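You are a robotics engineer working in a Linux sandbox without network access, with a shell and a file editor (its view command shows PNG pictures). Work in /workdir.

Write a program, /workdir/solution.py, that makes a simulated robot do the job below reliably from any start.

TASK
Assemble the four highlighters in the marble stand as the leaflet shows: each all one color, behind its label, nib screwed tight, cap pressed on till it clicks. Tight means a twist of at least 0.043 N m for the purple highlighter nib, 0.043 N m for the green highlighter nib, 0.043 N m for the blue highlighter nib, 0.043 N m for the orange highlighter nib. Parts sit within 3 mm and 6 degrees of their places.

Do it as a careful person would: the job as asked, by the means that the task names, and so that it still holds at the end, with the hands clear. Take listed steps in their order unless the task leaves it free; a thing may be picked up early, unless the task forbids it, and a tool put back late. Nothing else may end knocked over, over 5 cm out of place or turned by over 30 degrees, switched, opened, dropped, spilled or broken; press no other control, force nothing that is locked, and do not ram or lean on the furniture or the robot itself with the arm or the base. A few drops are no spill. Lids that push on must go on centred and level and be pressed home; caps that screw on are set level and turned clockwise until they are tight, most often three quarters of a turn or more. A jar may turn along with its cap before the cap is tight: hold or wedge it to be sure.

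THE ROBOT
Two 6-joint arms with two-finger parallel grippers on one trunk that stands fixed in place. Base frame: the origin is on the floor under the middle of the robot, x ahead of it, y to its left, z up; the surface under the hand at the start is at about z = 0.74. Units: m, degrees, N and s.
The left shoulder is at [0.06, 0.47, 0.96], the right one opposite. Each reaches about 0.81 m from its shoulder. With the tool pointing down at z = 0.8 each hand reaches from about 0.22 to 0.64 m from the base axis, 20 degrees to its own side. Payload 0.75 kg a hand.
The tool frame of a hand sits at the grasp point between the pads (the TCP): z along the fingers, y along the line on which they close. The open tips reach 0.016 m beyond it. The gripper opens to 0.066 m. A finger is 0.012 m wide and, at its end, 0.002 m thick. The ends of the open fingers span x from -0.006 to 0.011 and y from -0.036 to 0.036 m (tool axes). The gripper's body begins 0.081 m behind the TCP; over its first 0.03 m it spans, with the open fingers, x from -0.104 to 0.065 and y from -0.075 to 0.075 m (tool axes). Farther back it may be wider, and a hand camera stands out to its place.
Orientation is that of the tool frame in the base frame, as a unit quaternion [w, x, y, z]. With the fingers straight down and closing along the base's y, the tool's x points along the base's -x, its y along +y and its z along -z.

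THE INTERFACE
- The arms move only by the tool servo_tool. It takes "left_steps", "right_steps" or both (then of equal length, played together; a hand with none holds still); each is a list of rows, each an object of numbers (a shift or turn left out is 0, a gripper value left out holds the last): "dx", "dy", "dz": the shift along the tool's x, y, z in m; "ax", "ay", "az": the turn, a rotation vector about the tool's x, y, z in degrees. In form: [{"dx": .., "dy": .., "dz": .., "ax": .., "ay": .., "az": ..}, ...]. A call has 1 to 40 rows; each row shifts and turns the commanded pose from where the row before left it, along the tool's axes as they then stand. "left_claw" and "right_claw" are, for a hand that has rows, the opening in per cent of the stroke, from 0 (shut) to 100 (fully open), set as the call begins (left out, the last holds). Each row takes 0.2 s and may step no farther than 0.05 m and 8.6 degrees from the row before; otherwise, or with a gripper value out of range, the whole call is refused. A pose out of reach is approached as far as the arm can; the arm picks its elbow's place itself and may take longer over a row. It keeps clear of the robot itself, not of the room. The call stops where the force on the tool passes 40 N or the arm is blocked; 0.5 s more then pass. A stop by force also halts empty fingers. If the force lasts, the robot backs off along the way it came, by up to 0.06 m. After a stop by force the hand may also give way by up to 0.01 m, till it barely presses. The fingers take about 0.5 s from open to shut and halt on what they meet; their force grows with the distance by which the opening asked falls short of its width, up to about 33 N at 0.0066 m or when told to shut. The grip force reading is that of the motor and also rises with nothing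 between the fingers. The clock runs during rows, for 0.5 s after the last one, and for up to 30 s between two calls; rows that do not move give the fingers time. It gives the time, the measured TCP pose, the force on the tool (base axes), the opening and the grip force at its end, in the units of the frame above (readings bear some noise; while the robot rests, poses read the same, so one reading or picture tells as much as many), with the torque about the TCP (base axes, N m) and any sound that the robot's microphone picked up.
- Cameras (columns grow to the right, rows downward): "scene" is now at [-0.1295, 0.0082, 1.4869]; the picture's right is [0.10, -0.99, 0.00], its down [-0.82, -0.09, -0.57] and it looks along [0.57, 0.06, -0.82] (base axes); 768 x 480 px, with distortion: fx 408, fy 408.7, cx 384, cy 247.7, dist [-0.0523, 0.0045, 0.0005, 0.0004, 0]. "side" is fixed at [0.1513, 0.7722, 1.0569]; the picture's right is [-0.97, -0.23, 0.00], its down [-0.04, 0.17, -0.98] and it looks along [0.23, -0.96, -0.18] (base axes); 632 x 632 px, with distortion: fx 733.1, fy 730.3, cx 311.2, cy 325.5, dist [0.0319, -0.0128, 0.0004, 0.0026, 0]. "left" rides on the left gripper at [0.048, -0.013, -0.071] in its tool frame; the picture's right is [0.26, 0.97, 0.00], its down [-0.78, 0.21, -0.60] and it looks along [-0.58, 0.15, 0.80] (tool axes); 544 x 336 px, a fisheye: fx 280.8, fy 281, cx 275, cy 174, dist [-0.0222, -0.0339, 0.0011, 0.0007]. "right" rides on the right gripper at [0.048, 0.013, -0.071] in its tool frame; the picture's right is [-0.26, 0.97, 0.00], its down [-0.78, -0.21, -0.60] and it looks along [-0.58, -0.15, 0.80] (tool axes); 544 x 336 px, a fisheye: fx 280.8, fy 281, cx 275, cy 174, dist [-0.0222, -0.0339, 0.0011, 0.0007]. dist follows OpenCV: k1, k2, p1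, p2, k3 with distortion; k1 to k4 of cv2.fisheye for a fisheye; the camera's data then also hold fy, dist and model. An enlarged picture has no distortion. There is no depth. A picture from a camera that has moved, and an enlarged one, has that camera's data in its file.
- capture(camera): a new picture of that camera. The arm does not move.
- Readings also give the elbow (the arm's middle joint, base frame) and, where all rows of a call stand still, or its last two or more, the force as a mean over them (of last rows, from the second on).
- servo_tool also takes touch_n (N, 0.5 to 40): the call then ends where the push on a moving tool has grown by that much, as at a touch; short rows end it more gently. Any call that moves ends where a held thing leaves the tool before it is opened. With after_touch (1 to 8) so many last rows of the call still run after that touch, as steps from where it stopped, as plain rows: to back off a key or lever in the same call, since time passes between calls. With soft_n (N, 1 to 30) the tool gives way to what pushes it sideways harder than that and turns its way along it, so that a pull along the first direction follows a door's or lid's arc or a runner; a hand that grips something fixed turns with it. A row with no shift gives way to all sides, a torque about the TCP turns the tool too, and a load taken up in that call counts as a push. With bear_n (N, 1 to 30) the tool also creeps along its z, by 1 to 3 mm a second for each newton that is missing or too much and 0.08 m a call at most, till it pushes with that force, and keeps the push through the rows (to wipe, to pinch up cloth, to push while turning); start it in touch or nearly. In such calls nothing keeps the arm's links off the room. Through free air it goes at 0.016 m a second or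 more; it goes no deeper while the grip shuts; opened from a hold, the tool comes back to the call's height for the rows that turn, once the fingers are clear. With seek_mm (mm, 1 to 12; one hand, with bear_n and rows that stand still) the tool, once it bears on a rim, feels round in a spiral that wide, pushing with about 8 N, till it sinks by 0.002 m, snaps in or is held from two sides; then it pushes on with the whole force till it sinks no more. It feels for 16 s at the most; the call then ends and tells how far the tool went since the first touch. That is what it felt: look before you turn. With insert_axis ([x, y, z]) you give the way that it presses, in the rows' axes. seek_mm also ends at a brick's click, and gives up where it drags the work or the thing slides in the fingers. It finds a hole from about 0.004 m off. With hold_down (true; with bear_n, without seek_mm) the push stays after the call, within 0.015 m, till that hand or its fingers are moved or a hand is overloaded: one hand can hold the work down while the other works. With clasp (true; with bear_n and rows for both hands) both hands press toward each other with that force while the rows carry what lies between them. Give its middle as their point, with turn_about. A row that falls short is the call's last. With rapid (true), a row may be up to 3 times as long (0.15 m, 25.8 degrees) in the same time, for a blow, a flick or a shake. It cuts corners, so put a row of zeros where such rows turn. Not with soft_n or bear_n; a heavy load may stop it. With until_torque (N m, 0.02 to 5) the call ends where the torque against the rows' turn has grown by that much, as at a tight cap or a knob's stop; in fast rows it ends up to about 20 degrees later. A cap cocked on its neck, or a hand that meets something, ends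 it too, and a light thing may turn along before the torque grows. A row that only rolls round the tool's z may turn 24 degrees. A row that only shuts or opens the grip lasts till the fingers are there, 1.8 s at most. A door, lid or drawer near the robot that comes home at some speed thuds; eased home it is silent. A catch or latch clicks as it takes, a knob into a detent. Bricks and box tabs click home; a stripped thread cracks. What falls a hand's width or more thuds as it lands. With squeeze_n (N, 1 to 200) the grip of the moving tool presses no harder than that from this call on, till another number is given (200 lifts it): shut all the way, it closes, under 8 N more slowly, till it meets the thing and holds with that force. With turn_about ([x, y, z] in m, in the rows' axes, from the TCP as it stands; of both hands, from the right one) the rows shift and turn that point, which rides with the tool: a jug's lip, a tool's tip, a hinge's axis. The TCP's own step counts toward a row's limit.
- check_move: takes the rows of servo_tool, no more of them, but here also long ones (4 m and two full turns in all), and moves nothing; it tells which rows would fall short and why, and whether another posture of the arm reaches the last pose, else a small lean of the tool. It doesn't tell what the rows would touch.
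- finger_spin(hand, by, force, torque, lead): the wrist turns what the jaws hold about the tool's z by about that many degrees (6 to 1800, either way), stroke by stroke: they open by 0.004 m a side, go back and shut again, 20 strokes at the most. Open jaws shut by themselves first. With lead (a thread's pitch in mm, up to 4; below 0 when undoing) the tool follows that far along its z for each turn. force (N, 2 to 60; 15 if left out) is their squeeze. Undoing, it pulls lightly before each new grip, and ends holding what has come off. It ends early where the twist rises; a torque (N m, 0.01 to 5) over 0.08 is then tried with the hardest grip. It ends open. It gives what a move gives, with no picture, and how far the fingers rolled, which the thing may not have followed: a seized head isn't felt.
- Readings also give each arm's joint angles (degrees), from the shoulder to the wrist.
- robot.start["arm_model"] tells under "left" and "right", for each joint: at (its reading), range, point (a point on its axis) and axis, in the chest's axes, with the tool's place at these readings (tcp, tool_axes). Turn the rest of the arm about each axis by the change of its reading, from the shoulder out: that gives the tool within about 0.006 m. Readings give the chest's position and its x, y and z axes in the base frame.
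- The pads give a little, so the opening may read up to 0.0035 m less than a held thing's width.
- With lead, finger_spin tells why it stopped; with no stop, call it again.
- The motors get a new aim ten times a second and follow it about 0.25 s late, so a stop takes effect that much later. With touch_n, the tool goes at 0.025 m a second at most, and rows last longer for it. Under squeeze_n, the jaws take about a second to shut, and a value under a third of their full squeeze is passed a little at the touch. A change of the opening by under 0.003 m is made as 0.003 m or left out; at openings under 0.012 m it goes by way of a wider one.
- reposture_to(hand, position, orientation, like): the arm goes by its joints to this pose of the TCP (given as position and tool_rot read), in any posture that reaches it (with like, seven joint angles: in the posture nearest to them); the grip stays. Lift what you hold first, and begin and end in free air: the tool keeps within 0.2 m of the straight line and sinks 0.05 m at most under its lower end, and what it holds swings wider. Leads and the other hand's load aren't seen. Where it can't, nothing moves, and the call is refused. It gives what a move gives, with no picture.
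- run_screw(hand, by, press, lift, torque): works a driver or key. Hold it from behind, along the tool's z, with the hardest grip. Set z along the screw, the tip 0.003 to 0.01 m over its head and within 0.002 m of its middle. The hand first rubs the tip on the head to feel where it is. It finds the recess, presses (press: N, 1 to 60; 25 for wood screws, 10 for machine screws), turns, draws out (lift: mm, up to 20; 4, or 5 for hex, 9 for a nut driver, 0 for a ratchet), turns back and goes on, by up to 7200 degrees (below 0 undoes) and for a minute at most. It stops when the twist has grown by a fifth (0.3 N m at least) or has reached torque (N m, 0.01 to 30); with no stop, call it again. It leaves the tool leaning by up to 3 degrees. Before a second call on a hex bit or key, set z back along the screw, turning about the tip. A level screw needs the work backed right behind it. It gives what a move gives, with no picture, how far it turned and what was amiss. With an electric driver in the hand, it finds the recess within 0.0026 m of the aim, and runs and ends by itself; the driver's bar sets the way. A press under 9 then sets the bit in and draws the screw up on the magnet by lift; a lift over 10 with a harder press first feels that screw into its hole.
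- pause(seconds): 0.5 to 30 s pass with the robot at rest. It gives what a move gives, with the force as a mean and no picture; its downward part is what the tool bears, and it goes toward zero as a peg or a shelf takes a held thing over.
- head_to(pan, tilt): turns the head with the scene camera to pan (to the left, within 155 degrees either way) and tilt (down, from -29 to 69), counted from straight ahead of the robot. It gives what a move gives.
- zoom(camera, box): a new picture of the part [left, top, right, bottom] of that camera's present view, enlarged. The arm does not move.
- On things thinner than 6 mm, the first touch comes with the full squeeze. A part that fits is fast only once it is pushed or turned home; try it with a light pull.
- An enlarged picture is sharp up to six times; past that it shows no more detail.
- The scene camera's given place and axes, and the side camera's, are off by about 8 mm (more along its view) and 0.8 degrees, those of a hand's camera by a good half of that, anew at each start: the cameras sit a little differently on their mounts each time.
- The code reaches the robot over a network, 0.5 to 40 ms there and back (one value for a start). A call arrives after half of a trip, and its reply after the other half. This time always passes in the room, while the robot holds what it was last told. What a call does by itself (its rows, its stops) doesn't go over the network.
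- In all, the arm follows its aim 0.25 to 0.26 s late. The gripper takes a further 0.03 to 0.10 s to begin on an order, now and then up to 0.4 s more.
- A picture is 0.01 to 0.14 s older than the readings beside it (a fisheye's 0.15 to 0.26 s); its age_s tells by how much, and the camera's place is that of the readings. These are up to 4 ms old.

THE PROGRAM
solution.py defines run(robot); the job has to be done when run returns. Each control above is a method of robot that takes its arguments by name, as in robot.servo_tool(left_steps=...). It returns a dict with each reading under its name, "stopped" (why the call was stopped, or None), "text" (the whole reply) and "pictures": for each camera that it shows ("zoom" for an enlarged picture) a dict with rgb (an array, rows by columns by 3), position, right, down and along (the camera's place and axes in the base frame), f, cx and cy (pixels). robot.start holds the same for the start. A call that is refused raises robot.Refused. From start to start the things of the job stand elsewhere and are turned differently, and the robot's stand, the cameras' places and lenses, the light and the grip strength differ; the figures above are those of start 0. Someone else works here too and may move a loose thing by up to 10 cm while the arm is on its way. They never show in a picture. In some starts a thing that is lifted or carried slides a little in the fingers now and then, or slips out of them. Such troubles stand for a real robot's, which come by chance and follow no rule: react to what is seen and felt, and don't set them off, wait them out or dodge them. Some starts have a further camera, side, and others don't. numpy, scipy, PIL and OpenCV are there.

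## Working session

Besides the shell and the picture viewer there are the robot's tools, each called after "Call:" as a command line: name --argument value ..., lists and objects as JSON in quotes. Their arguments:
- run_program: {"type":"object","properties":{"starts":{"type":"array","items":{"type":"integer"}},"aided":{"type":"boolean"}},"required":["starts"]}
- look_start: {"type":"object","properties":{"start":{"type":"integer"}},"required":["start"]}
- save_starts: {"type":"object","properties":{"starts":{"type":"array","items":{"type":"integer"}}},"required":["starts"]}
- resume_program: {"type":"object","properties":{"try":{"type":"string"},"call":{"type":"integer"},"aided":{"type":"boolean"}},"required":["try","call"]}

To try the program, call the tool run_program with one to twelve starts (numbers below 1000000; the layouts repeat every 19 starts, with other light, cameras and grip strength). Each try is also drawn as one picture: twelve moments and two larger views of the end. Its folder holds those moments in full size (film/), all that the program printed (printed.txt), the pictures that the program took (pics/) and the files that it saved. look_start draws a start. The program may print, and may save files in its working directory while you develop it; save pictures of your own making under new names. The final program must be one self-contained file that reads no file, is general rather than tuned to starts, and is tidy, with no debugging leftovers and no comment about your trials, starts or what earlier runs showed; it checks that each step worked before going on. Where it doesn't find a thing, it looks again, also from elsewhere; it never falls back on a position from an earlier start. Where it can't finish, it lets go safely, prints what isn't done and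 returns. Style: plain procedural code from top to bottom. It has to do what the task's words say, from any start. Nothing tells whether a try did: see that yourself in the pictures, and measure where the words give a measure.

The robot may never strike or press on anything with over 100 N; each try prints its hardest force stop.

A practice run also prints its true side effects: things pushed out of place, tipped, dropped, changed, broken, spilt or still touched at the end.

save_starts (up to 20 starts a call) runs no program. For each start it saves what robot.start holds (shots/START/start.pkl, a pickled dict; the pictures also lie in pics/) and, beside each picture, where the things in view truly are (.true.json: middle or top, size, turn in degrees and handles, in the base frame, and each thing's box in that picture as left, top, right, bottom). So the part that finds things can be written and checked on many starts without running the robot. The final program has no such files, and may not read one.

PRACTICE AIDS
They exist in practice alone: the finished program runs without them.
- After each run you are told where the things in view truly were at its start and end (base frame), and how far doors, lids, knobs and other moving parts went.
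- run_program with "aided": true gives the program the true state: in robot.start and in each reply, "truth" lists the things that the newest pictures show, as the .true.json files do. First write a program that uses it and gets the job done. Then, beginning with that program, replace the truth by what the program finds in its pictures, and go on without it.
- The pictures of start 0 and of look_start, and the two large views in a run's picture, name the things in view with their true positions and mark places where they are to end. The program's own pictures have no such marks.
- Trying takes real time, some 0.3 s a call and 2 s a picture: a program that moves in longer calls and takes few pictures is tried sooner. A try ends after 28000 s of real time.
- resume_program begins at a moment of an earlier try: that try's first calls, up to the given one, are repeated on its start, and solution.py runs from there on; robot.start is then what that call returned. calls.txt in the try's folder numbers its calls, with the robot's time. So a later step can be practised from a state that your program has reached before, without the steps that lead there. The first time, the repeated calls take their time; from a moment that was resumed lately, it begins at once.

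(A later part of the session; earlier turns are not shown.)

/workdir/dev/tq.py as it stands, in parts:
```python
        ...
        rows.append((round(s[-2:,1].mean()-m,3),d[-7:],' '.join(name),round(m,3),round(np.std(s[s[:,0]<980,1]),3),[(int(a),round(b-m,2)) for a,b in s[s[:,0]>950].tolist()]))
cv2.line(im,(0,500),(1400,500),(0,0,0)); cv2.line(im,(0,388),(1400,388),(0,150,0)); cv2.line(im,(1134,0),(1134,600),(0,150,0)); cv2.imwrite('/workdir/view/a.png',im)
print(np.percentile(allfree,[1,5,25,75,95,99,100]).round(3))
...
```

Call:
run_program --starts '[1001,1002,1003,1004,1005,1006,1007,1008,1009]'

```text
start 1001: the program ran to its end; ended at 1210 s after 788 calls; force stops 0; side effects: none; picture: runs/042_start1001/film.png
truly, at the start (base frame, m): marble desk stand middle [0.454, -0.027, 0.758], turned -95.0 degrees; purple highlighter barrel middle [0.431, 0.129, 0.783], turned 93.0 degrees; purple ink cartridge middle [0.326, -0.081, 0.782], turned -86.0 degrees; green highlighter barrel middle [0.358, 0.161, 0.783], turned -135.0 degrees; green ink cartridge middle [0.331, -0.165, 0.782], turned -86.0 degrees; blue highlighter barrel middle [0.301, 0.076, 0.783], turned -67.0 degrees; blue ink cartridge middle [0.323, -0.039, 0.782], turned -86.0 degrees; orange highlighter barrel middle [0.292, -0.224, 0.783], turned -167.0 degrees; orange ink cartridge middle [0.328, -0.123, 0.782], turned -86.0 degrees; purple highlighter nib middle [0.419, -0.205, 0.761], turned -90.0 degrees; purple barrel cap middle [0.518, -0.28, 0.764], turned -103.0 degrees; green highlighter nib middle [0.546, -0.134, 0.761], turned -63.0 degrees; green barrel cap middle [0.352, -0.267, 0.764], turned -64.0 degrees; blue highlighter nib middle [0.53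, -0.237, 0.749], turned 10.0 degrees; blue barrel cap middle [0.43, -0.299, 0.764], turned -85.0 degrees; orange highlighter nib middle [0.359, -0.219, 0.761], turned -67.0 degrees
truly, at the end (base frame, m): marble desk stand middle [0.454, -0.027, 0.758], turned -95.0 degrees; purple highlighter barrel middle [0.474, 0.049, 0.791], turned 175.0 degrees; purple ink cartridge middle [0.474, 0.05, 0.811], turned -61.0 degrees; green highlighter barrel middle [0.47, -0.002, 0.791], turned -95.0 degrees; green ink cartridge middle [0.47, -0.002, 0.811], turned -144.0 degrees; blue highlighter barrel middle [0.465, -0.054, 0.791], turned -95.0 degrees; blue ink cartridge middle [0.466, -0.054, 0.811], turned -142.0 degrees; orange highlighter barrel middle [0.461, -0.106, 0.791], turned 175.0 degrees; orange ink cartridge middle [0.461, -0.106, 0.811], turned -124.0 degrees; purple highlighter nib middle [0.474, 0.049, 0.847], turned -122.0 degrees; purple barrel cap middle [0.474, 0.049, 0.85], turned -53.0 degrees; green highlighter nib middle [0.47, -0.002, 0.847], turned -82.0 degrees; green barrel cap middle [0.47, -0.002, 0.85], turned 65.0 degrees; blue highlighter nib middle [0.465, -0.054, 0.847], turned 177.0 degrees; blue barrel cap middle [0.465, -0.054, 0.85], turned 9.0 degrees; orange highlighter nib middle [0.461, -0.106, 0.847], turned 31.0 degrees
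Twist on the nibs: purple 0.17 N m, green 0.18 N m, blue 0.08 N m, orange 0.11 N m
Caps that clicked: purple, green, blue, orange
All four highlighters are assembled.

start 1002: the program ran to its end; ended at 1205 s after 756 calls; force stops 0; side effects: none; picture: runs/042_start1002/film.png
truly, at the start (base frame, m): marble desk stand middle [0.47, 0.011, 0.758], turned -86.0 degrees; purple highlighter barrel middle [0.566, -0.118, 0.783], turned 127.0 degrees; purple ink cartridge middle [0.361, 0.033, 0.782], turned -78.0 degrees; green highlighter barrel middle [0.375, 0.14, 0.783], turned -94.0 degrees; green ink cartridge middle [0.379, -0.049, 0.782], turned -78.0 degrees; blue highlighter barrel middle [0.316, 0.174, 0.783], turned 37.0 degrees; blue ink cartridge middle [0.353, 0.074, 0.782], turned -78.0 degrees; orange highlighter barrel middle [0.551, 0.187, 0.783], turned 120.0 degrees; orange ink cartridge middle [0.37, -0.008, 0.782], turned -78.0 degrees; purple highlighter nib middle [0.432, -0.16, 0.761], turned -88.0 degrees; purple barrel cap middle [0.484, -0.135, 0.764], turned -84.0 degrees; green highlighter nib middle [0.544, -0.208, 0.761], turned -66.0 degrees; green barrel cap middle [0.324, -0.245, 0.751], turned -174.0 degrees; blue highlighter nib middle [0.567, -0.076, 0.761], turned -94.0 degrees; blue barrel cap middle [0.392, -0.221, 0.764], turned -84.0 degrees; orange highlighter nib middle [0.288, -0.121, 0.761], turned -68.0 degrees
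truly, at the end (base frame, m): marble desk stand middle [0.47, 0.011, 0.758], turned -86.0 degrees; purple highlighter barrel middle [0.479, 0.09, 0.791], turned -176.0 degrees; purple ink cartridge middle [0.479, 0.09, 0.811], turned -63.0 degrees; green highlighter barrel middle [0.483, 0.038, 0.791], turned -176.0 degrees; green ink cartridge middle [0.483, 0.039, 0.811], turned -85.0 degrees; blue highlighter barrel middle [0.486, -0.014, 0.791], turned 94.0 degrees; blue ink cartridge middle [0.486, -0.014, 0.811], turned -24.0 degrees; orange highlighter barrel middle [0.49, -0.066, 0.791], turned 94.0 degrees; orange ink cartridge middle [0.489, -0.066, 0.811], turned -120.0 degrees; purple highlighter nib middle [0.479, 0.09, 0.847], turned 18.0 degrees; purple barrel cap middle [0.479, 0.09, 0.85], turned -175.0 degrees; green highlighter nib middle [0.483, 0.038, 0.847], turned -103.0 degrees; green barrel cap middle [0.483, 0.038, 0.85], turned -176.0 degrees; blue highlighter nib middle [0.486, -0.014, 0.847], turned -150.0 degrees; blue barrel cap middle [0.486, -0.014, 0.85], turned -150.0 degrees; orange highlighter nib middle [0.49, -0.066, 0.847], turned -145.0 degrees
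Twist on the nibs: purple 0.27 N m, green 0.09 N m, blue 0.08 N m, orange 0.08 N m
Caps that clicked: purple, green, blue, orange
All four highlighters are assembled.

start 1003: the program ran to its end; ended at 1269 s after 870 calls; force stops 0; side effects: none; picture: runs/042_start1003/film.png
truly, at the start (base frame, m): marble desk stand middle [0.482, 0.088, 0.758], turned -101.0 degrees; purple highlighter barrel middle [0.282, 0.022, 0.783], turned 132.0 degrees; purple ink cartridge middle [0.339, 0.1, 0.782], turned -91.0 degrees; green highlighter barrel middle [0.367, -0.052, 0.783], turned 91.0 degrees; green ink cartridge middle [0.336, 0.016, 0.782], turned -91.0 degrees; blue highlighter barrel middle [0.393, 0.221, 0.783], turned -4.0 degrees; blue ink cartridge middle [0.34, 0.142, 0.782], turned -91.0 degrees; orange highlighter barrel middle [0.302, 0.321, 0.783], turned 112.0 degrees; orange ink cartridge middle [0.337, 0.058, 0.782], turned -91.0 degrees; purple highlighter nib middle [0.428, -0.081, 0.761], turned -104.0 degrees; purple barrel cap middle [0.528, -0.194, 0.764], turned -60.0 degrees; green highlighter nib middle [0.529, -0.107, 0.749], turned -57.0 degrees; green barrel cap middle [0.367, -0.229, 0.764], turned -90.0 degrees; blue highlighter nib middle [0.473, -0.137, 0.761], turned -72.0 degrees; blue barrel cap middle [0.392, -0.172, 0.764], turned -95.0 degrees; orange highlighter nib middle [0.335, -0.151, 0.761], turned -67.0 degrees
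truly, at the end (base frame, m): marble desk stand middle [0.482, 0.088, 0.758], turned -101.0 degrees; purple highlighter barrel middle [0.51, 0.162, 0.791], turned 79.0 degrees; purple ink cartridge middle [0.51, 0.163, 0.811], turned -45.0 degrees; green highlighter barrel middle [0.5, 0.111, 0.791], turned 169.0 degrees; green ink cartridge middle [0.5, 0.111, 0.811], turned -121.0 degrees; blue highlighter barrel middle [0.491, 0.06, 0.791], turned -11.0 degrees; blue ink cartridge middle [0.491, 0.061, 0.811], turned -20.0 degrees; orange highlighter barrel middle [0.481, 0.009, 0.791], turned 79.0 degrees; orange ink cartridge middle [0.48, 0.009, 0.811], turned -147.0 degrees; purple highlighter nib middle [0.51, 0.162, 0.847], turned -155.0 degrees; purple barrel cap middle [0.51, 0.162, 0.85], turned -45.0 degrees; green highlighter nib middle [0.5, 0.111, 0.847], turned -98.0 degrees; green barrel cap middle [0.5, 0.111, 0.85], turned -102.0 degrees; blue highlighter nib middle [0.491, 0.06, 0.847], turned -58.0 degrees; blue barrel cap middle [0.491, 0.06, 0.85], turned 16.0 degrees; orange highlighter nib middle [0.481, 0.009, 0.847], turned -19.0 degrees
Trouble: the green nib is not where it was
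Twist on the nibs: purple 0.21 N m, green 0.17 N m, blue 0.10 N m, orange 0.14 N m
Caps that clicked: purple, green, blue, orange
All four highlighters are assembled.

start 1004: the program ran to its end; ended at 1345 s after 931 calls; force stops 0; side effects: none; picture: runs/042_start1004/film.png
truly, at the start (base frame, m): marble desk stand middle [0.561, 0.113, 0.758], turned -95.0 degrees; purple highlighter barrel middle [0.546, 0.317, 0.783], turned 57.0 degrees; purple ink cartridge middle [0.412, 0.108, 0.782], turned -109.0 degrees; green highlighter barrel middle [0.472, 0.209, 0.783], turned -89.0 degrees; green ink cartridge middle [0.385, 0.029, 0.782], turned -109.0 degrees; blue highlighter barrel middle [0.425, 0.238, 0.783], turned 163.0 degrees; blue ink cartridge middle [0.426, 0.148, 0.782], turned -109.0 degrees; orange highlighter barrel middle [0.348, 0.348, 0.783], turned -132.0 degrees; orange ink cartridge middle [0.399, 0.068, 0.782], turned -109.0 degrees; purple highlighter nib middle [0.475, -0.061, 0.749], turned -146.0 degrees; purple barrel cap middle [0.58, -0.133, 0.764], turned -86.0 degrees; green highlighter nib middle [0.564, -0.084, 0.761], turned -78.0 degrees; green barrel cap middle [0.358, -0.122, 0.764], turned -109.0 degrees; blue highlighter nib middle [0.522, -0.112, 0.761], turned -104.0 degrees; blue barrel cap middle [0.589, -0.175, 0.764], turned -67.0 degrees; orange highlighter nib middle [0.472, -0.127, 0.749], turned 118.0 degrees
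truly, at the end (base frame, m): marble desk stand middle [0.561, 0.113, 0.758], turned -95.0 degrees; purple highlighter barrel middle [0.582, 0.189, 0.791], turned -95.0 degrees; purple ink cartridge middle [0.582, 0.189, 0.811], turned -58.0 degrees; green highlighter barrel middle [0.577, 0.137, 0.791], turned -95.0 degrees; green ink cartridge middle [0.577, 0.137, 0.811], turned -36.0 degrees; blue highlighter barrel middle [0.573, 0.086, 0.791], turned 175.0 degrees; blue ink cartridge middle [0.573, 0.085, 0.811], turned 36.0 degrees; orange highlighter barrel middle [0.568, 0.034, 0.791], turned 175.0 degrees; orange ink cartridge middle [0.569, 0.034, 0.811], turned -43.0 degrees; purple highlighter nib middle [0.582, 0.189, 0.847], turned 95.0 degrees; purple barrel cap middle [0.582, 0.189, 0.85], turned -71.0 degrees; green highlighter nib middle [0.577, 0.137, 0.847], turned 60.0 degrees; green barrel cap middle [0.577, 0.137, 0.85], turned -113.0 degrees; blue highlighter nib middle [0.573, 0.086, 0.847], turned -80.0 degrees; blue barrel cap middle [0.573, 0.086, 0.85], turned -89.0 degrees; orange highlighter nib middle [0.568, 0.034, 0.847], turned -105.0 degrees
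Twist on the nibs: purple 0.14 N m, green 0.13 N m, blue 0.16 N m, orange 0.19 N m
Caps that clicked: purple, green, blue, orange
All four highlighters are assembled.

start 1005: the program ran to its end; ended at 1461 s after 1004 calls; force stops 0; side effects: none; picture: runs/042_start1005/film.png
truly, at the start (base frame, m): marble desk stand middle [0.529, -0.023, 0.758], turned -110.0 degrees; purple highlighter barrel middle [0.443, 0.217, 0.783], turned -91.0 degrees; purple ink cartridge middle [0.368, -0.004, 0.782], turned -96.0 degrees; green highlighter barrel middle [0.503, 0.27, 0.783], turned -157.0 degrees; green ink cartridge middle [0.36, -0.087, 0.782], turned -96.0 degrees; blue highlighter barrel middle [0.528, 0.18, 0.783], turned 65.0 degrees; blue ink cartridge middle [0.372, 0.038, 0.782], turned -96.0 degrees; orange highlighter barrel middle [0.342, 0.19, 0.783], turned -91.0 degrees; orange ink cartridge middle [0.364, -0.045, 0.782], turned -96.0 degrees; purple highlighter nib middle [0.456, -0.187, 0.749], turned -176.0 degrees; purple barrel cap middle [0.571, -0.269, 0.764], turned -123.0 degrees; green highlighter nib middle [0.592, -0.219, 0.749], turned 159.0 degrees; green barrel cap middle [0.518, -0.291, 0.764], turned -112.0 degrees; blue highlighter nib middle [0.537, -0.173, 0.761], turned -74.0 degrees; blue barrel cap middle [0.359, -0.157, 0.764], turned -72.0 degrees; orange highlighter nib middle [0.423, -0.078, 0.761], turned -98.0 degrees
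truly, at the end (base frame, m): marble desk stand middle [0.529, -0.024, 0.758], turned -110.0 degrees; purple highlighter barrel middle [0.569, 0.044, 0.791], turned 160.0 degrees; purple ink cartridge middle [0.569, 0.045, 0.811], turned -132.0 degrees; green highlighter barrel middle [0.551, -0.004, 0.791], turned 160.0 degrees; green ink cartridge middle [0.551, -0.005, 0.811], turned -147.0 degrees; blue highlighter barrel middle [0.533, -0.053, 0.791], turned 160.0 degrees; blue ink cartridge middle [0.533, -0.053, 0.811], turned -70.0 degrees; orange highlighter barrel middle [0.515, -0.102, 0.791], turned 160.0 degrees; orange ink cartridge middle [0.515, -0.102, 0.811], turned -99.0 degrees; purple highlighter nib middle [0.569, 0.044, 0.847], turned 70.0 degrees; purple barrel cap middle [0.569, 0.044, 0.85], turned -39.0 degrees; green highlighter nib middle [0.551, -0.004, 0.847], turned 158.0 degrees; green barrel cap middle [0.551, -0.004, 0.85], turned -144.0 degrees; blue highlighter nib middle [0.533, -0.053, 0.847], turned -68.0 degrees; blue barrel cap middle [0.533, -0.053, 0.85], turned -153.0 degrees; orange highlighter nib middle [0.515, -0.102, 0.847], turned -76.0 degrees
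Twist on the nibs: purple 0.20 N m, green 0.15 N m, blue 0.22 N m, orange 0.21 N m
Caps that clicked: purple, green, blue, orange
All four highlighters are assembled.

start 1006: the program ran to its end; ended at 1260 s after 844 calls; force stops 0; side effects: none; picture: runs/042_start1006/film.png
truly, at the start (base frame, m): marble desk stand middle [0.535, -0.047, 0.758], turned 68.0 degrees; purple highlighter barrel middle [0.396, 0.195, 0.783], turned 49.0 degrees; purple ink cartridge middle [0.412, -0.06, 0.782], turned -88.0 degrees; green highlighter barrel middle [0.406, 0.077, 0.783], turned -80.0 degrees; green ink cartridge middle [0.416, -0.144, 0.782], turned -88.0 degrees; blue highlighter barrel middle [0.442, 0.14, 0.783], turned 71.0 degrees; blue ink cartridge middle [0.411, -0.018, 0.782], turned -88.0 degrees; orange highlighter barrel middle [0.348, -0.119, 0.783], turned 26.0 degrees; orange ink cartridge middle [0.414, -0.102, 0.782], turned -88.0 degrees; purple highlighter nib middle [0.475, -0.25, 0.761], turned -107.0 degrees; purple barrel cap middle [0.585, -0.335, 0.764], turned -128.0 degrees; green highlighter nib middle [0.517, -0.267, 0.761], turned -110.0 degrees; green barrel cap middle [0.381, -0.29, 0.751], turned -160.0 degrees; blue highlighter nib middle [0.568, -0.228, 0.761], turned -114.0 degrees; blue barrel cap middle [0.351, -0.225, 0.764], turned -109.0 degrees; orange highlighter nib middle [0.473, -0.296, 0.761], turned -77.0 degrees
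truly, at the end (base frame, m): marble desk stand middle [0.534, -0.047, 0.758], turned 68.0 degrees; purple highlighter barrel middle [0.492, -0.114, 0.791], turned 68.0 degrees; purple ink cartridge middle [0.492, -0.114, 0.811], turned -136.0 degrees; green highlighter barrel middle [0.512, -0.066, 0.791], turned -22.0 degrees; green ink cartridge middle [0.512, -0.066, 0.811], turned -144.0 degrees; blue highlighter barrel middle [0.531, -0.017, 0.791], turned 158.0 degrees; blue ink cartridge middle [0.531, -0.017, 0.811], turned -134.0 degrees; orange highlighter barrel middle [0.551, 0.031, 0.791], turned 68.0 degrees; orange ink cartridge middle [0.551, 0.03, 0.811], turned -109.0 degrees; purple highlighter nib middle [0.492, -0.114, 0.847], turned -120.0 degrees; purple barrel cap middle [0.492, -0.114, 0.85], turned -98.0 degrees; green highlighter nib middle [0.512, -0.066, 0.847], turned -68.0 degrees; green barrel cap middle [0.512, -0.066, 0.85], turned 166.0 degrees; blue highlighter nib middle [0.531, -0.017, 0.847], turned -9.0 degrees; blue barrel cap middle [0.531, -0.017, 0.85], turned -5.0 degrees; orange highlighter nib middle [0.551, 0.031, 0.847], turned -146.0 degrees
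Twist on the nibs: purple 0.15 N m, green 0.09 N m, blue 0.19 N m, orange 0.16 N m
Caps that clicked: purple, green, blue, orange
All four highlighters are assembled.

start 1007: the program ran to its end; ended at 1346 s after 924 calls; force stops 0; side effects: none; picture: runs/042_start1007/film.png
truly, at the start (base frame, m): marble desk stand middle [0.507, -0.034, 0.758], turned -101.0 degrees; purple highlighter barrel middle [0.335, -0.151, 0.783], turned 5.0 degrees; purple ink cartridge middle [0.384, 0.018, 0.782], turned -90.0 degrees; green highlighter barrel middle [0.506, 0.211, 0.783], turned -115.0 degrees; green ink cartridge middle [0.384, -0.066, 0.782], turned -90.0 degrees; blue highlighter barrel middle [0.524, 0.107, 0.783], turned 180.0 degrees; blue ink cartridge middle [0.385, 0.06, 0.782], turned -90.0 degrees; orange highlighter barrel middle [0.346, 0.162, 0.783], turned -140.0 degrees; orange ink cartridge middle [0.384, -0.024, 0.782], turned -90.0 degrees; purple highlighter nib middle [0.457, -0.187, 0.761], turned -85.0 degrees; purple barrel cap middle [0.581, -0.304, 0.764], turned -99.0 degrees; green highlighter nib middle [0.407, -0.22, 0.749], turned -67.0 degrees; green barrel cap middle [0.302, -0.271, 0.764], turned -105.0 degrees; blue highlighter nib middle [0.397, -0.135, 0.761], turned -108.0 degrees; blue barrel cap middle [0.404, -0.304, 0.764], turned -53.0 degrees; orange highlighter nib middle [0.461, -0.257, 0.761], turned -91.0 degrees
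truly, at the end (base frame, m): marble desk stand middle [0.507, -0.034, 0.758], turned -101.0 degrees; purple highlighter barrel middle [0.535, 0.04, 0.791], turned -11.0 degrees; purple ink cartridge middle [0.535, 0.04, 0.811], turned -150.0 degrees; green highlighter barrel middle [0.526, -0.011, 0.791], turned 169.0 degrees; green ink cartridge middle [0.526, -0.011, 0.811], turned -137.0 degrees; blue highlighter barrel middle [0.516, -0.062, 0.791], turned 169.0 degrees; blue ink cartridge middle [0.515, -0.063, 0.811], turned -141.0 degrees; orange highlighter barrel middle [0.506, -0.113, 0.791], turned -101.0 degrees; orange ink cartridge middle [0.506, -0.113, 0.811], turned -116.0 degrees; purple highlighter nib middle [0.535, 0.04, 0.847], turned -21.0 degrees; purple barrel cap middle [0.535, 0.04, 0.85], turned -126.0 degrees; green highlighter nib middle [0.526, -0.011, 0.847], turned 47.0 degrees; green barrel cap middle [0.526, -0.011, 0.85], turned -170.0 degrees; blue highlighter nib middle [0.516, -0.062, 0.847], turned -145.0 degrees; blue barrel cap middle [0.516, -0.062, 0.85], turned -102.0 degrees; orange highlighter nib middle [0.506, -0.113, 0.847], turned -119.0 degrees
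Trouble: the green nib is not where it was
Twist on the nibs: purple 0.19 N m, green 0.20 N m, blue 0.16 N m, orange 0.17 N m
Caps that clicked: purple, green, blue, orange
All four highlighters are assembled.

start 1008: the program ran to its end; ended at 1251 s after 805 calls; force stops 0; side effects: none; picture: runs/042_start1008/film.png
truly, at the start (base frame, m): marble desk stand middle [0.437, 0.107, 0.758], turned -111.0 degrees; purple highlighter barrel middle [0.331, 0.223, 0.783], turned -101.0 degrees; purple ink cartridge middle [0.311, 0.061, 0.782], turned -99.0 degrees; green highlighter barrel middle [0.407, 0.321, 0.783], turned 90.0 degrees; green ink cartridge middle [0.298, -0.022, 0.782], turned -99.0 degrees; blue highlighter barrel middle [0.583, 0.34, 0.783], turned -178.0 degrees; blue ink cartridge middle [0.318, 0.102, 0.782], turned -99.0 degrees; orange highlighter barrel middle [0.302, 0.305, 0.783], turned 62.0 degrees; orange ink cartridge middle [0.305, 0.019, 0.782], turned -99.0 degrees; purple highlighter nib middle [0.374, -0.071, 0.761], turned -100.0 degrees; purple barrel cap middle [0.473, -0.145, 0.764], turned -97.0 degrees; green highlighter nib middle [0.468, -0.046, 0.749], turned 126.0 degrees; green barrel cap middle [0.328, -0.19, 0.764], turned -75.0 degrees; blue highlighter nib middle [0.464, -0.095, 0.761], turned -103.0 degrees; blue barrel cap middle [0.3, -0.139, 0.764], turned -114.0 degrees; orange highlighter nib middle [0.328, -0.075, 0.761], turned -73.0 degrees
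truly, at the end (base frame, m): marble desk stand middle [0.437, 0.107, 0.758], turned -110.0 degrees; purple highlighter barrel middle [0.477, 0.175, 0.791], turned -110.0 degrees; purple ink cartridge middle [0.477, 0.175, 0.811], turned -74.0 degrees; green highlighter barrel middle [0.459, 0.126, 0.791], turned 160.0 degrees; green ink cartridge middle [0.459, 0.127, 0.811], turned -107.0 degrees; blue highlighter barrel middle [0.441, 0.078, 0.791], turned 160.0 degrees; blue ink cartridge middle [0.44, 0.078, 0.811], turned -107.0 degrees; orange highlighter barrel middle [0.422, 0.029, 0.791], turned 70.0 degrees; orange ink cartridge middle [0.422, 0.029, 0.811], turned -118.0 degrees; purple highlighter nib middle [0.477, 0.175, 0.847], turned -107.0 degrees; purple barrel cap middle [0.477, 0.175, 0.85], turned -155.0 degrees; green highlighter nib middle [0.459, 0.126, 0.847], turned 131.0 degrees; green barrel cap middle [0.459, 0.126, 0.85], turned -126.0 degrees; blue highlighter nib middle [0.441, 0.078, 0.847], turned -10.0 degrees; blue barrel cap middle [0.441, 0.078, 0.85], turned -137.0 degrees; orange highlighter nib middle [0.422, 0.029, 0.847], turned -86.0 degrees
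Trouble: stopped in row 4 (left hand): the held thing left the tool; the commanded pose is now the measured one
Trouble: the green nib is not where it was
Twist on the nibs: purple 0.18 N m, green 0.12 N m, blue 0.14 N m, orange 0.20 N m
Caps that clicked: purple, green, blue, orange
All four highlighters are assembled.

start 1009: the program ran to its end; ended at 1308 s after 854 calls; force stops 0; side effects: none; picture: runs/042_start1009/film.png
truly, at the start (base frame, m): marble desk stand middle [0.478, 0.058, 0.758], turned -80.0 degrees; purple highlighter barrel middle [0.478, 0.233, 0.783], turned -40.0 degrees; purple ink cartridge middle [0.347, 0.009, 0.782], turned -88.0 degrees; green highlighter barrel middle [0.343, 0.167, 0.783], turned -42.0 degrees; green ink cartridge middle [0.35, -0.075, 0.782], turned -88.0 degrees; blue highlighter barrel middle [0.343, 0.251, 0.783], turned -177.0 degrees; blue ink cartridge middle [0.345, 0.051, 0.782], turned -88.0 degrees; orange highlighter barrel middle [0.302, 0.116, 0.783], turned -32.0 degrees; orange ink cartridge middle [0.348, -0.033, 0.782], turned -88.0 degrees; purple highlighter nib middle [0.411, -0.139, 0.749], turned 46.0 degrees; purple barrel cap middle [0.561, -0.225, 0.764], turned -126.0 degrees; green highlighter nib middle [0.533, -0.137, 0.761], turned -97.0 degrees; green barrel cap middle [0.345, -0.22, 0.764], turned -95.0 degrees; blue highlighter nib middle [0.486, -0.098, 0.749], turned 133.0 degrees; blue barrel cap middle [0.458, -0.244, 0.764], turned -110.0 degrees; orange highlighter nib middle [0.405, -0.201, 0.761], turned -69.0 degrees
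truly, at the end (base frame, m): marble desk stand middle [0.48, 0.058, 0.758], turned -81.0 degrees; purple highlighter barrel middle [0.481, 0.137, 0.791], turned -81.0 degrees; purple ink cartridge middle [0.481, 0.137, 0.811], turned -49.0 degrees; green highlighter barrel middle [0.489, 0.086, 0.791], turned -170.0 degrees; green ink cartridge middle [0.489, 0.086, 0.811], turned -73.0 degrees; blue highlighter barrel middle [0.498, 0.034, 0.791], turned -171.0 degrees; blue ink cartridge middle [0.497, 0.035, 0.811], turned -129.0 degrees; orange highlighter barrel middle [0.506, -0.017, 0.791], turned 9.0 degrees; orange ink cartridge middle [0.506, -0.018, 0.811], turned -136.0 degrees; purple highlighter nib middle [0.481, 0.137, 0.847], turned 62.0 degrees; purple barrel cap middle [0.481, 0.137, 0.85], turned -37.0 degrees; green highlighter nib middle [0.489, 0.086, 0.847], turned -18.0 degrees; green barrel cap middle [0.489, 0.086, 0.85], turned 152.0 degrees; blue barrel cap middle [0.498, 0.034, 0.85], turned -144.0 degrees; orange highlighter nib middle [0.506, -0.017, 0.847], turned 30.0 degrees; orange barrel cap middle [0.506, -0.017, 0.85], turned -24.0 degrees
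Trouble: the green cartridge is not where it was
Trouble: stopped in row 4 (left hand): the held thing left the tool; the commanded pose is now the measured one
Twist on the nibs: purple 0.13 N m, green 0.19 N m, blue 0.26 N m, orange 0.18 N m
Caps that clicked: purple, green, blue, orange
All four highlighters are assembled.
```

```bash
cd /workdir; for s in 1003 1007 1008 1009; do echo == $s; cat runs/042_start$s/printed.txt | cut -c1-120; awk '{print $1,$4}' runs/042_start$s/calls.txt | grep -v "servo_tool\|zoom" | tr '\n' ';'; echo; ls runs/042_start$s/pics | grep png | tr '\n' ' ' | sed 's/_zoom.png//g' | cut -c1-900; echo; done
```

```text
== 1003
Trouble: the green nib is not where it was
Twist on the nibs: purple 0.21 N m, green 0.17 N m, blue 0.10 N m, orange 0.14 N m
Caps that clicked: purple, green, blue, orange
All four highlighters are assembled.
1 reposture_to;2 reposture_to;4 head_to;5 capture;
000_left.png 000_right.png 000_scene.png 000_side.png 006_scene.png 007 008 010 013 015 018 020 023 025 028 030 033 037 039 042 044 047 049 052 054 057 059 062 063 064 065 067 070 074 076 081 089 102 104 112 129 131 139 155 157 166 179 183 191 204 208 216 229 231 240 255 257 264 280 282 291 310 312 417 421 428 434 438 446 462 464 534 536 543 561 563 620 624 629 630 631 633 635 638 640 643 654 664 667 676 693 695 753 756 763 786 789 797 803 806 814 833 836 843 851 854 865 885 888 891 899 924 

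== 1007
Trouble: the green nib is not where it was
Twist on the nibs: purple 0.19 N m, green 0.20 N m, blue 0.16 N m, orange 0.17 N m
Caps that clicked: purple, green, blue, orange
All four highlighters are assembled.
1 reposture_to;2 reposture_to;4 head_to;5 capture;107 reposture_to;128 reposture_to;152 reposture_to;
000_left.png 000_right.png 000_scene.png 000_side.png 006_scene.png 007 008 010 013 015 018 020 023 025 028 030 033 037 040 042 045 047 050 053 055 058 060 063 064 065 066 068 071 075 077 082 090 107 110 118 132 136 144 157 160 168 185 189 197 214 217 224 238 240 250 264 268 275 290 293 301 320 322 411 414 422 440 442 498 501 508 526 528 637 639 646 654 659 660 661 663 665 668 670 673 681 700 702 858 860 868 891 894 901 920 922 930 951 953 960 981 

== 1008
Trouble: stopped in row 4 (left hand): the held thing left the tool; the commanded pose is now the measured one
Trouble: the green nib is not where it was
Twist on the nibs: purple 0.18 N m, green 0.12 N m, blue 0.14 N m, orange 0.20 N m
Caps that clicked: purple, green, blue, orange
All four highlighters are assembled.
1 reposture_to;2 reposture_to;4 head_to;5 capture;103 reposture_to;173 reposture_to;410 reposture_to;
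000_left.png 000_right.png 000_scene.png 000_side.png 006_scene.png 007 008 010 013 015 018 020 023 026 028 031 033 037 040 042 045 047 050 052 055 058 060 063 064 065 066 068 071 075 077 082 090 104 106 114 128 130 139 154 157 165 182 185 192 205 207 214 229 231 242 256 258 265 278 280 291 310 312 370 372 379 394 396 460 461 462 464 466 469 472 475 477 488 492 499 513 516 575 578 584 585 586 588 590 593 595 598 605 614 617 629 635 637 646 661 663 719 722 730 748 751 758 779 781 789 810 813 820 827 830 838 860 

== 1009
Trouble: the green cartridge is not where it was
Trouble: stopped in row 4 (left hand): the held thing left the tool; the commanded pose is now the measured one
Twist on the nibs: purple 0.13 N m, green 0.19 N m, blue 0.26 N m, orange 0.18 N m
Caps that clicked: purple, green, blue, orange
All four highlighters are assembled.
1 reposture_to;2 reposture_to;4 head_to;5 capture;471 reposture_to;
000_left.png 000_right.png 000_scene.png 000_side.png 006_scene.png 007 008 010 013 015 018 020 023 025 028 030 033 037 039 042 044 047 049 052 054 057 059 062 063 064 065 067 070 074 076 081 089 105 107 115 131 133 141 155 158 168 184 188 193 194 195 198 200 203 205 210 216 231 234 241 254 257 264 279 281 288 303 306 314 331 333 428 430 439 456 459 522 523 524 526 528 531 533 536 538 549 552 558 565 569 579 596 598 653 656 663 670 672 679 697 699 759 762 770 776 780 789 810 813 820 845 848 854 876 879 886 907 
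```

View /workdir/runs/042_start1009/film.png

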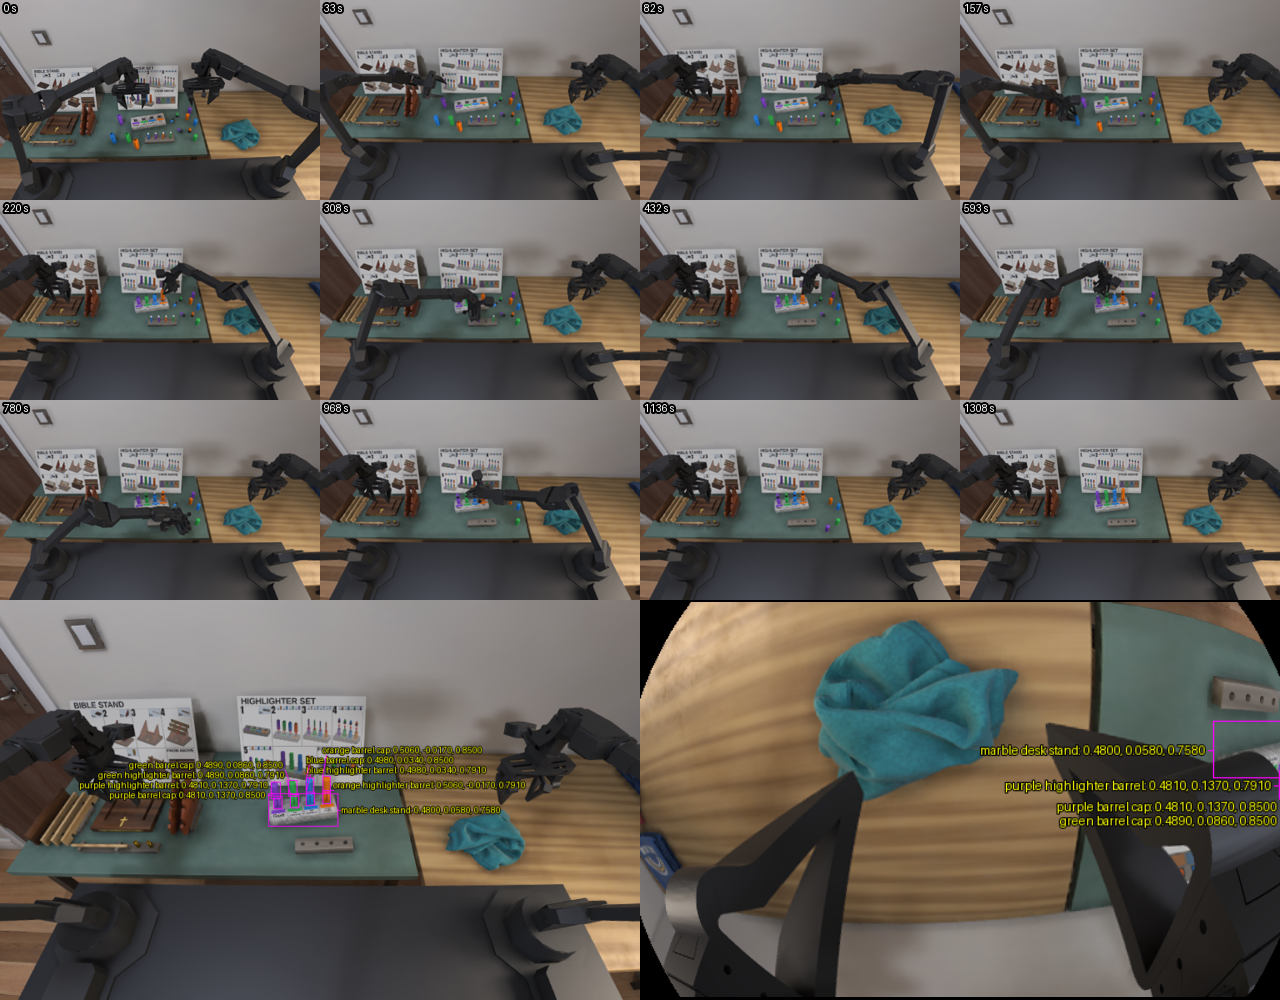

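```bash
cd /workdir && cat > dev/v5.py <<'E'
import cv2,sys,glob,numpy as np,os
ims=[]
for a in sys.argv[1:]:
    run,ns=a.split(':')
    for n in ns.split(','):
        im=cv2.imread(glob.glob('/workdir/runs/%s/pics/%03d_*.png'%(run,int(n)))[0]); h=int(os.environ.get('H',300)); im=cv2.resize(im,(int(im.shape[1]*h/im.shape[0]),h),interpolation=cv2.INTER_AREA)
        cv2.putText(im,run[-4:]+' '+n,(4,22),0,.7,(0,255,255),2); ims.append(im)
rows=[[]]
for im in ims:
    if sum(i.shape[1] for i in rows[-1])+im.shape[1]>1900: rows.append([])
    rows[-1].append(im)
rows=[np.hstack(r) for r in rows]; w=max(r.shape[1] for r in rows)
cv2.imwrite('/workdir/view/a.png',np.vstack([np.pad(r,((0,0),(0,w-r.shape[1]),(0,0))) for r in rows]))
E
python3 dev/v5.py 042_start1003:620,624,654 042_start1007:646,654,681 042_start1008:379,394,396,578,605 042_start1009:188,210,439,456,459,549
```

```text
(no output)
```

View /workdir/view/a.png

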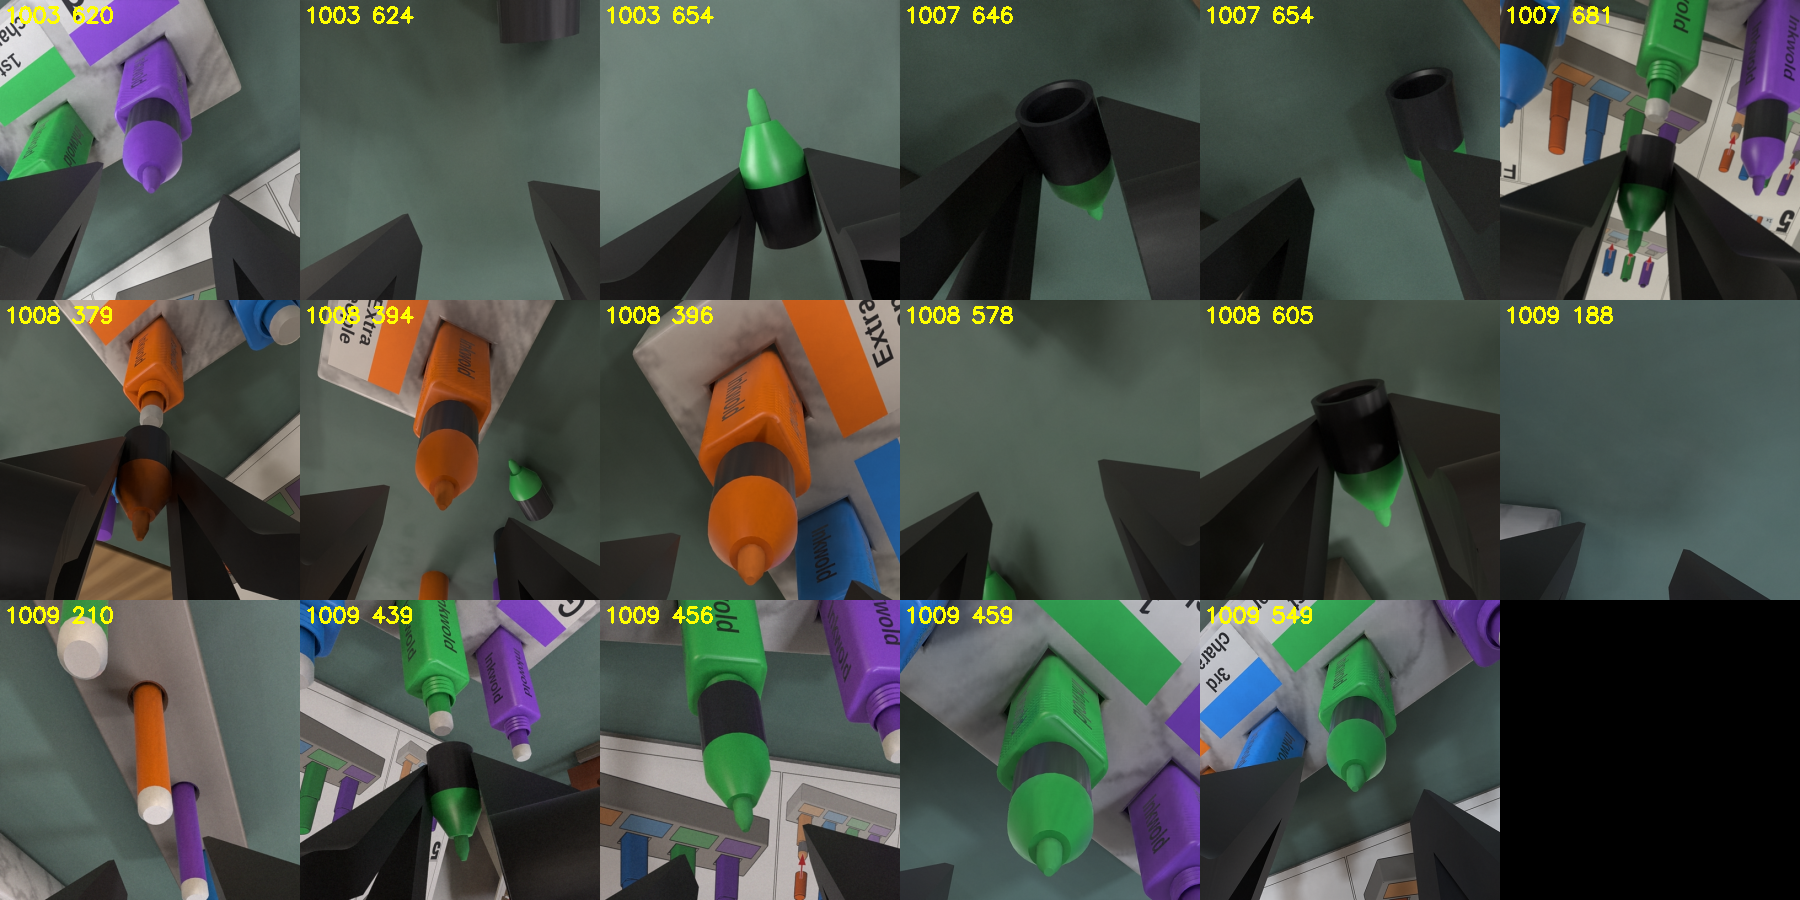

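```bash
cd /workdir && cmp solution.py final_b.py && wc -l solution.py && python3 -m py_compile solution.py && grep -n -i -E "open\(|pickle|truth|start [0-9]|trial|debug|np\.save|imwrite" solution.py | head
```

```text
1791 solution.py
893:def in_the_open(room, point, eyes):
1291:            if in_the_open(room, end, centre + eye):
1469:            and in_the_open(free_room(without=stack_of(colour)), point, camera_now(hand)[:3, 3]))
1628:        ease -= to_see * 0.5 * ~in_the_open(room, low, (raised(poses, height) @ S.seat[hand])[:, :3, 3])
```

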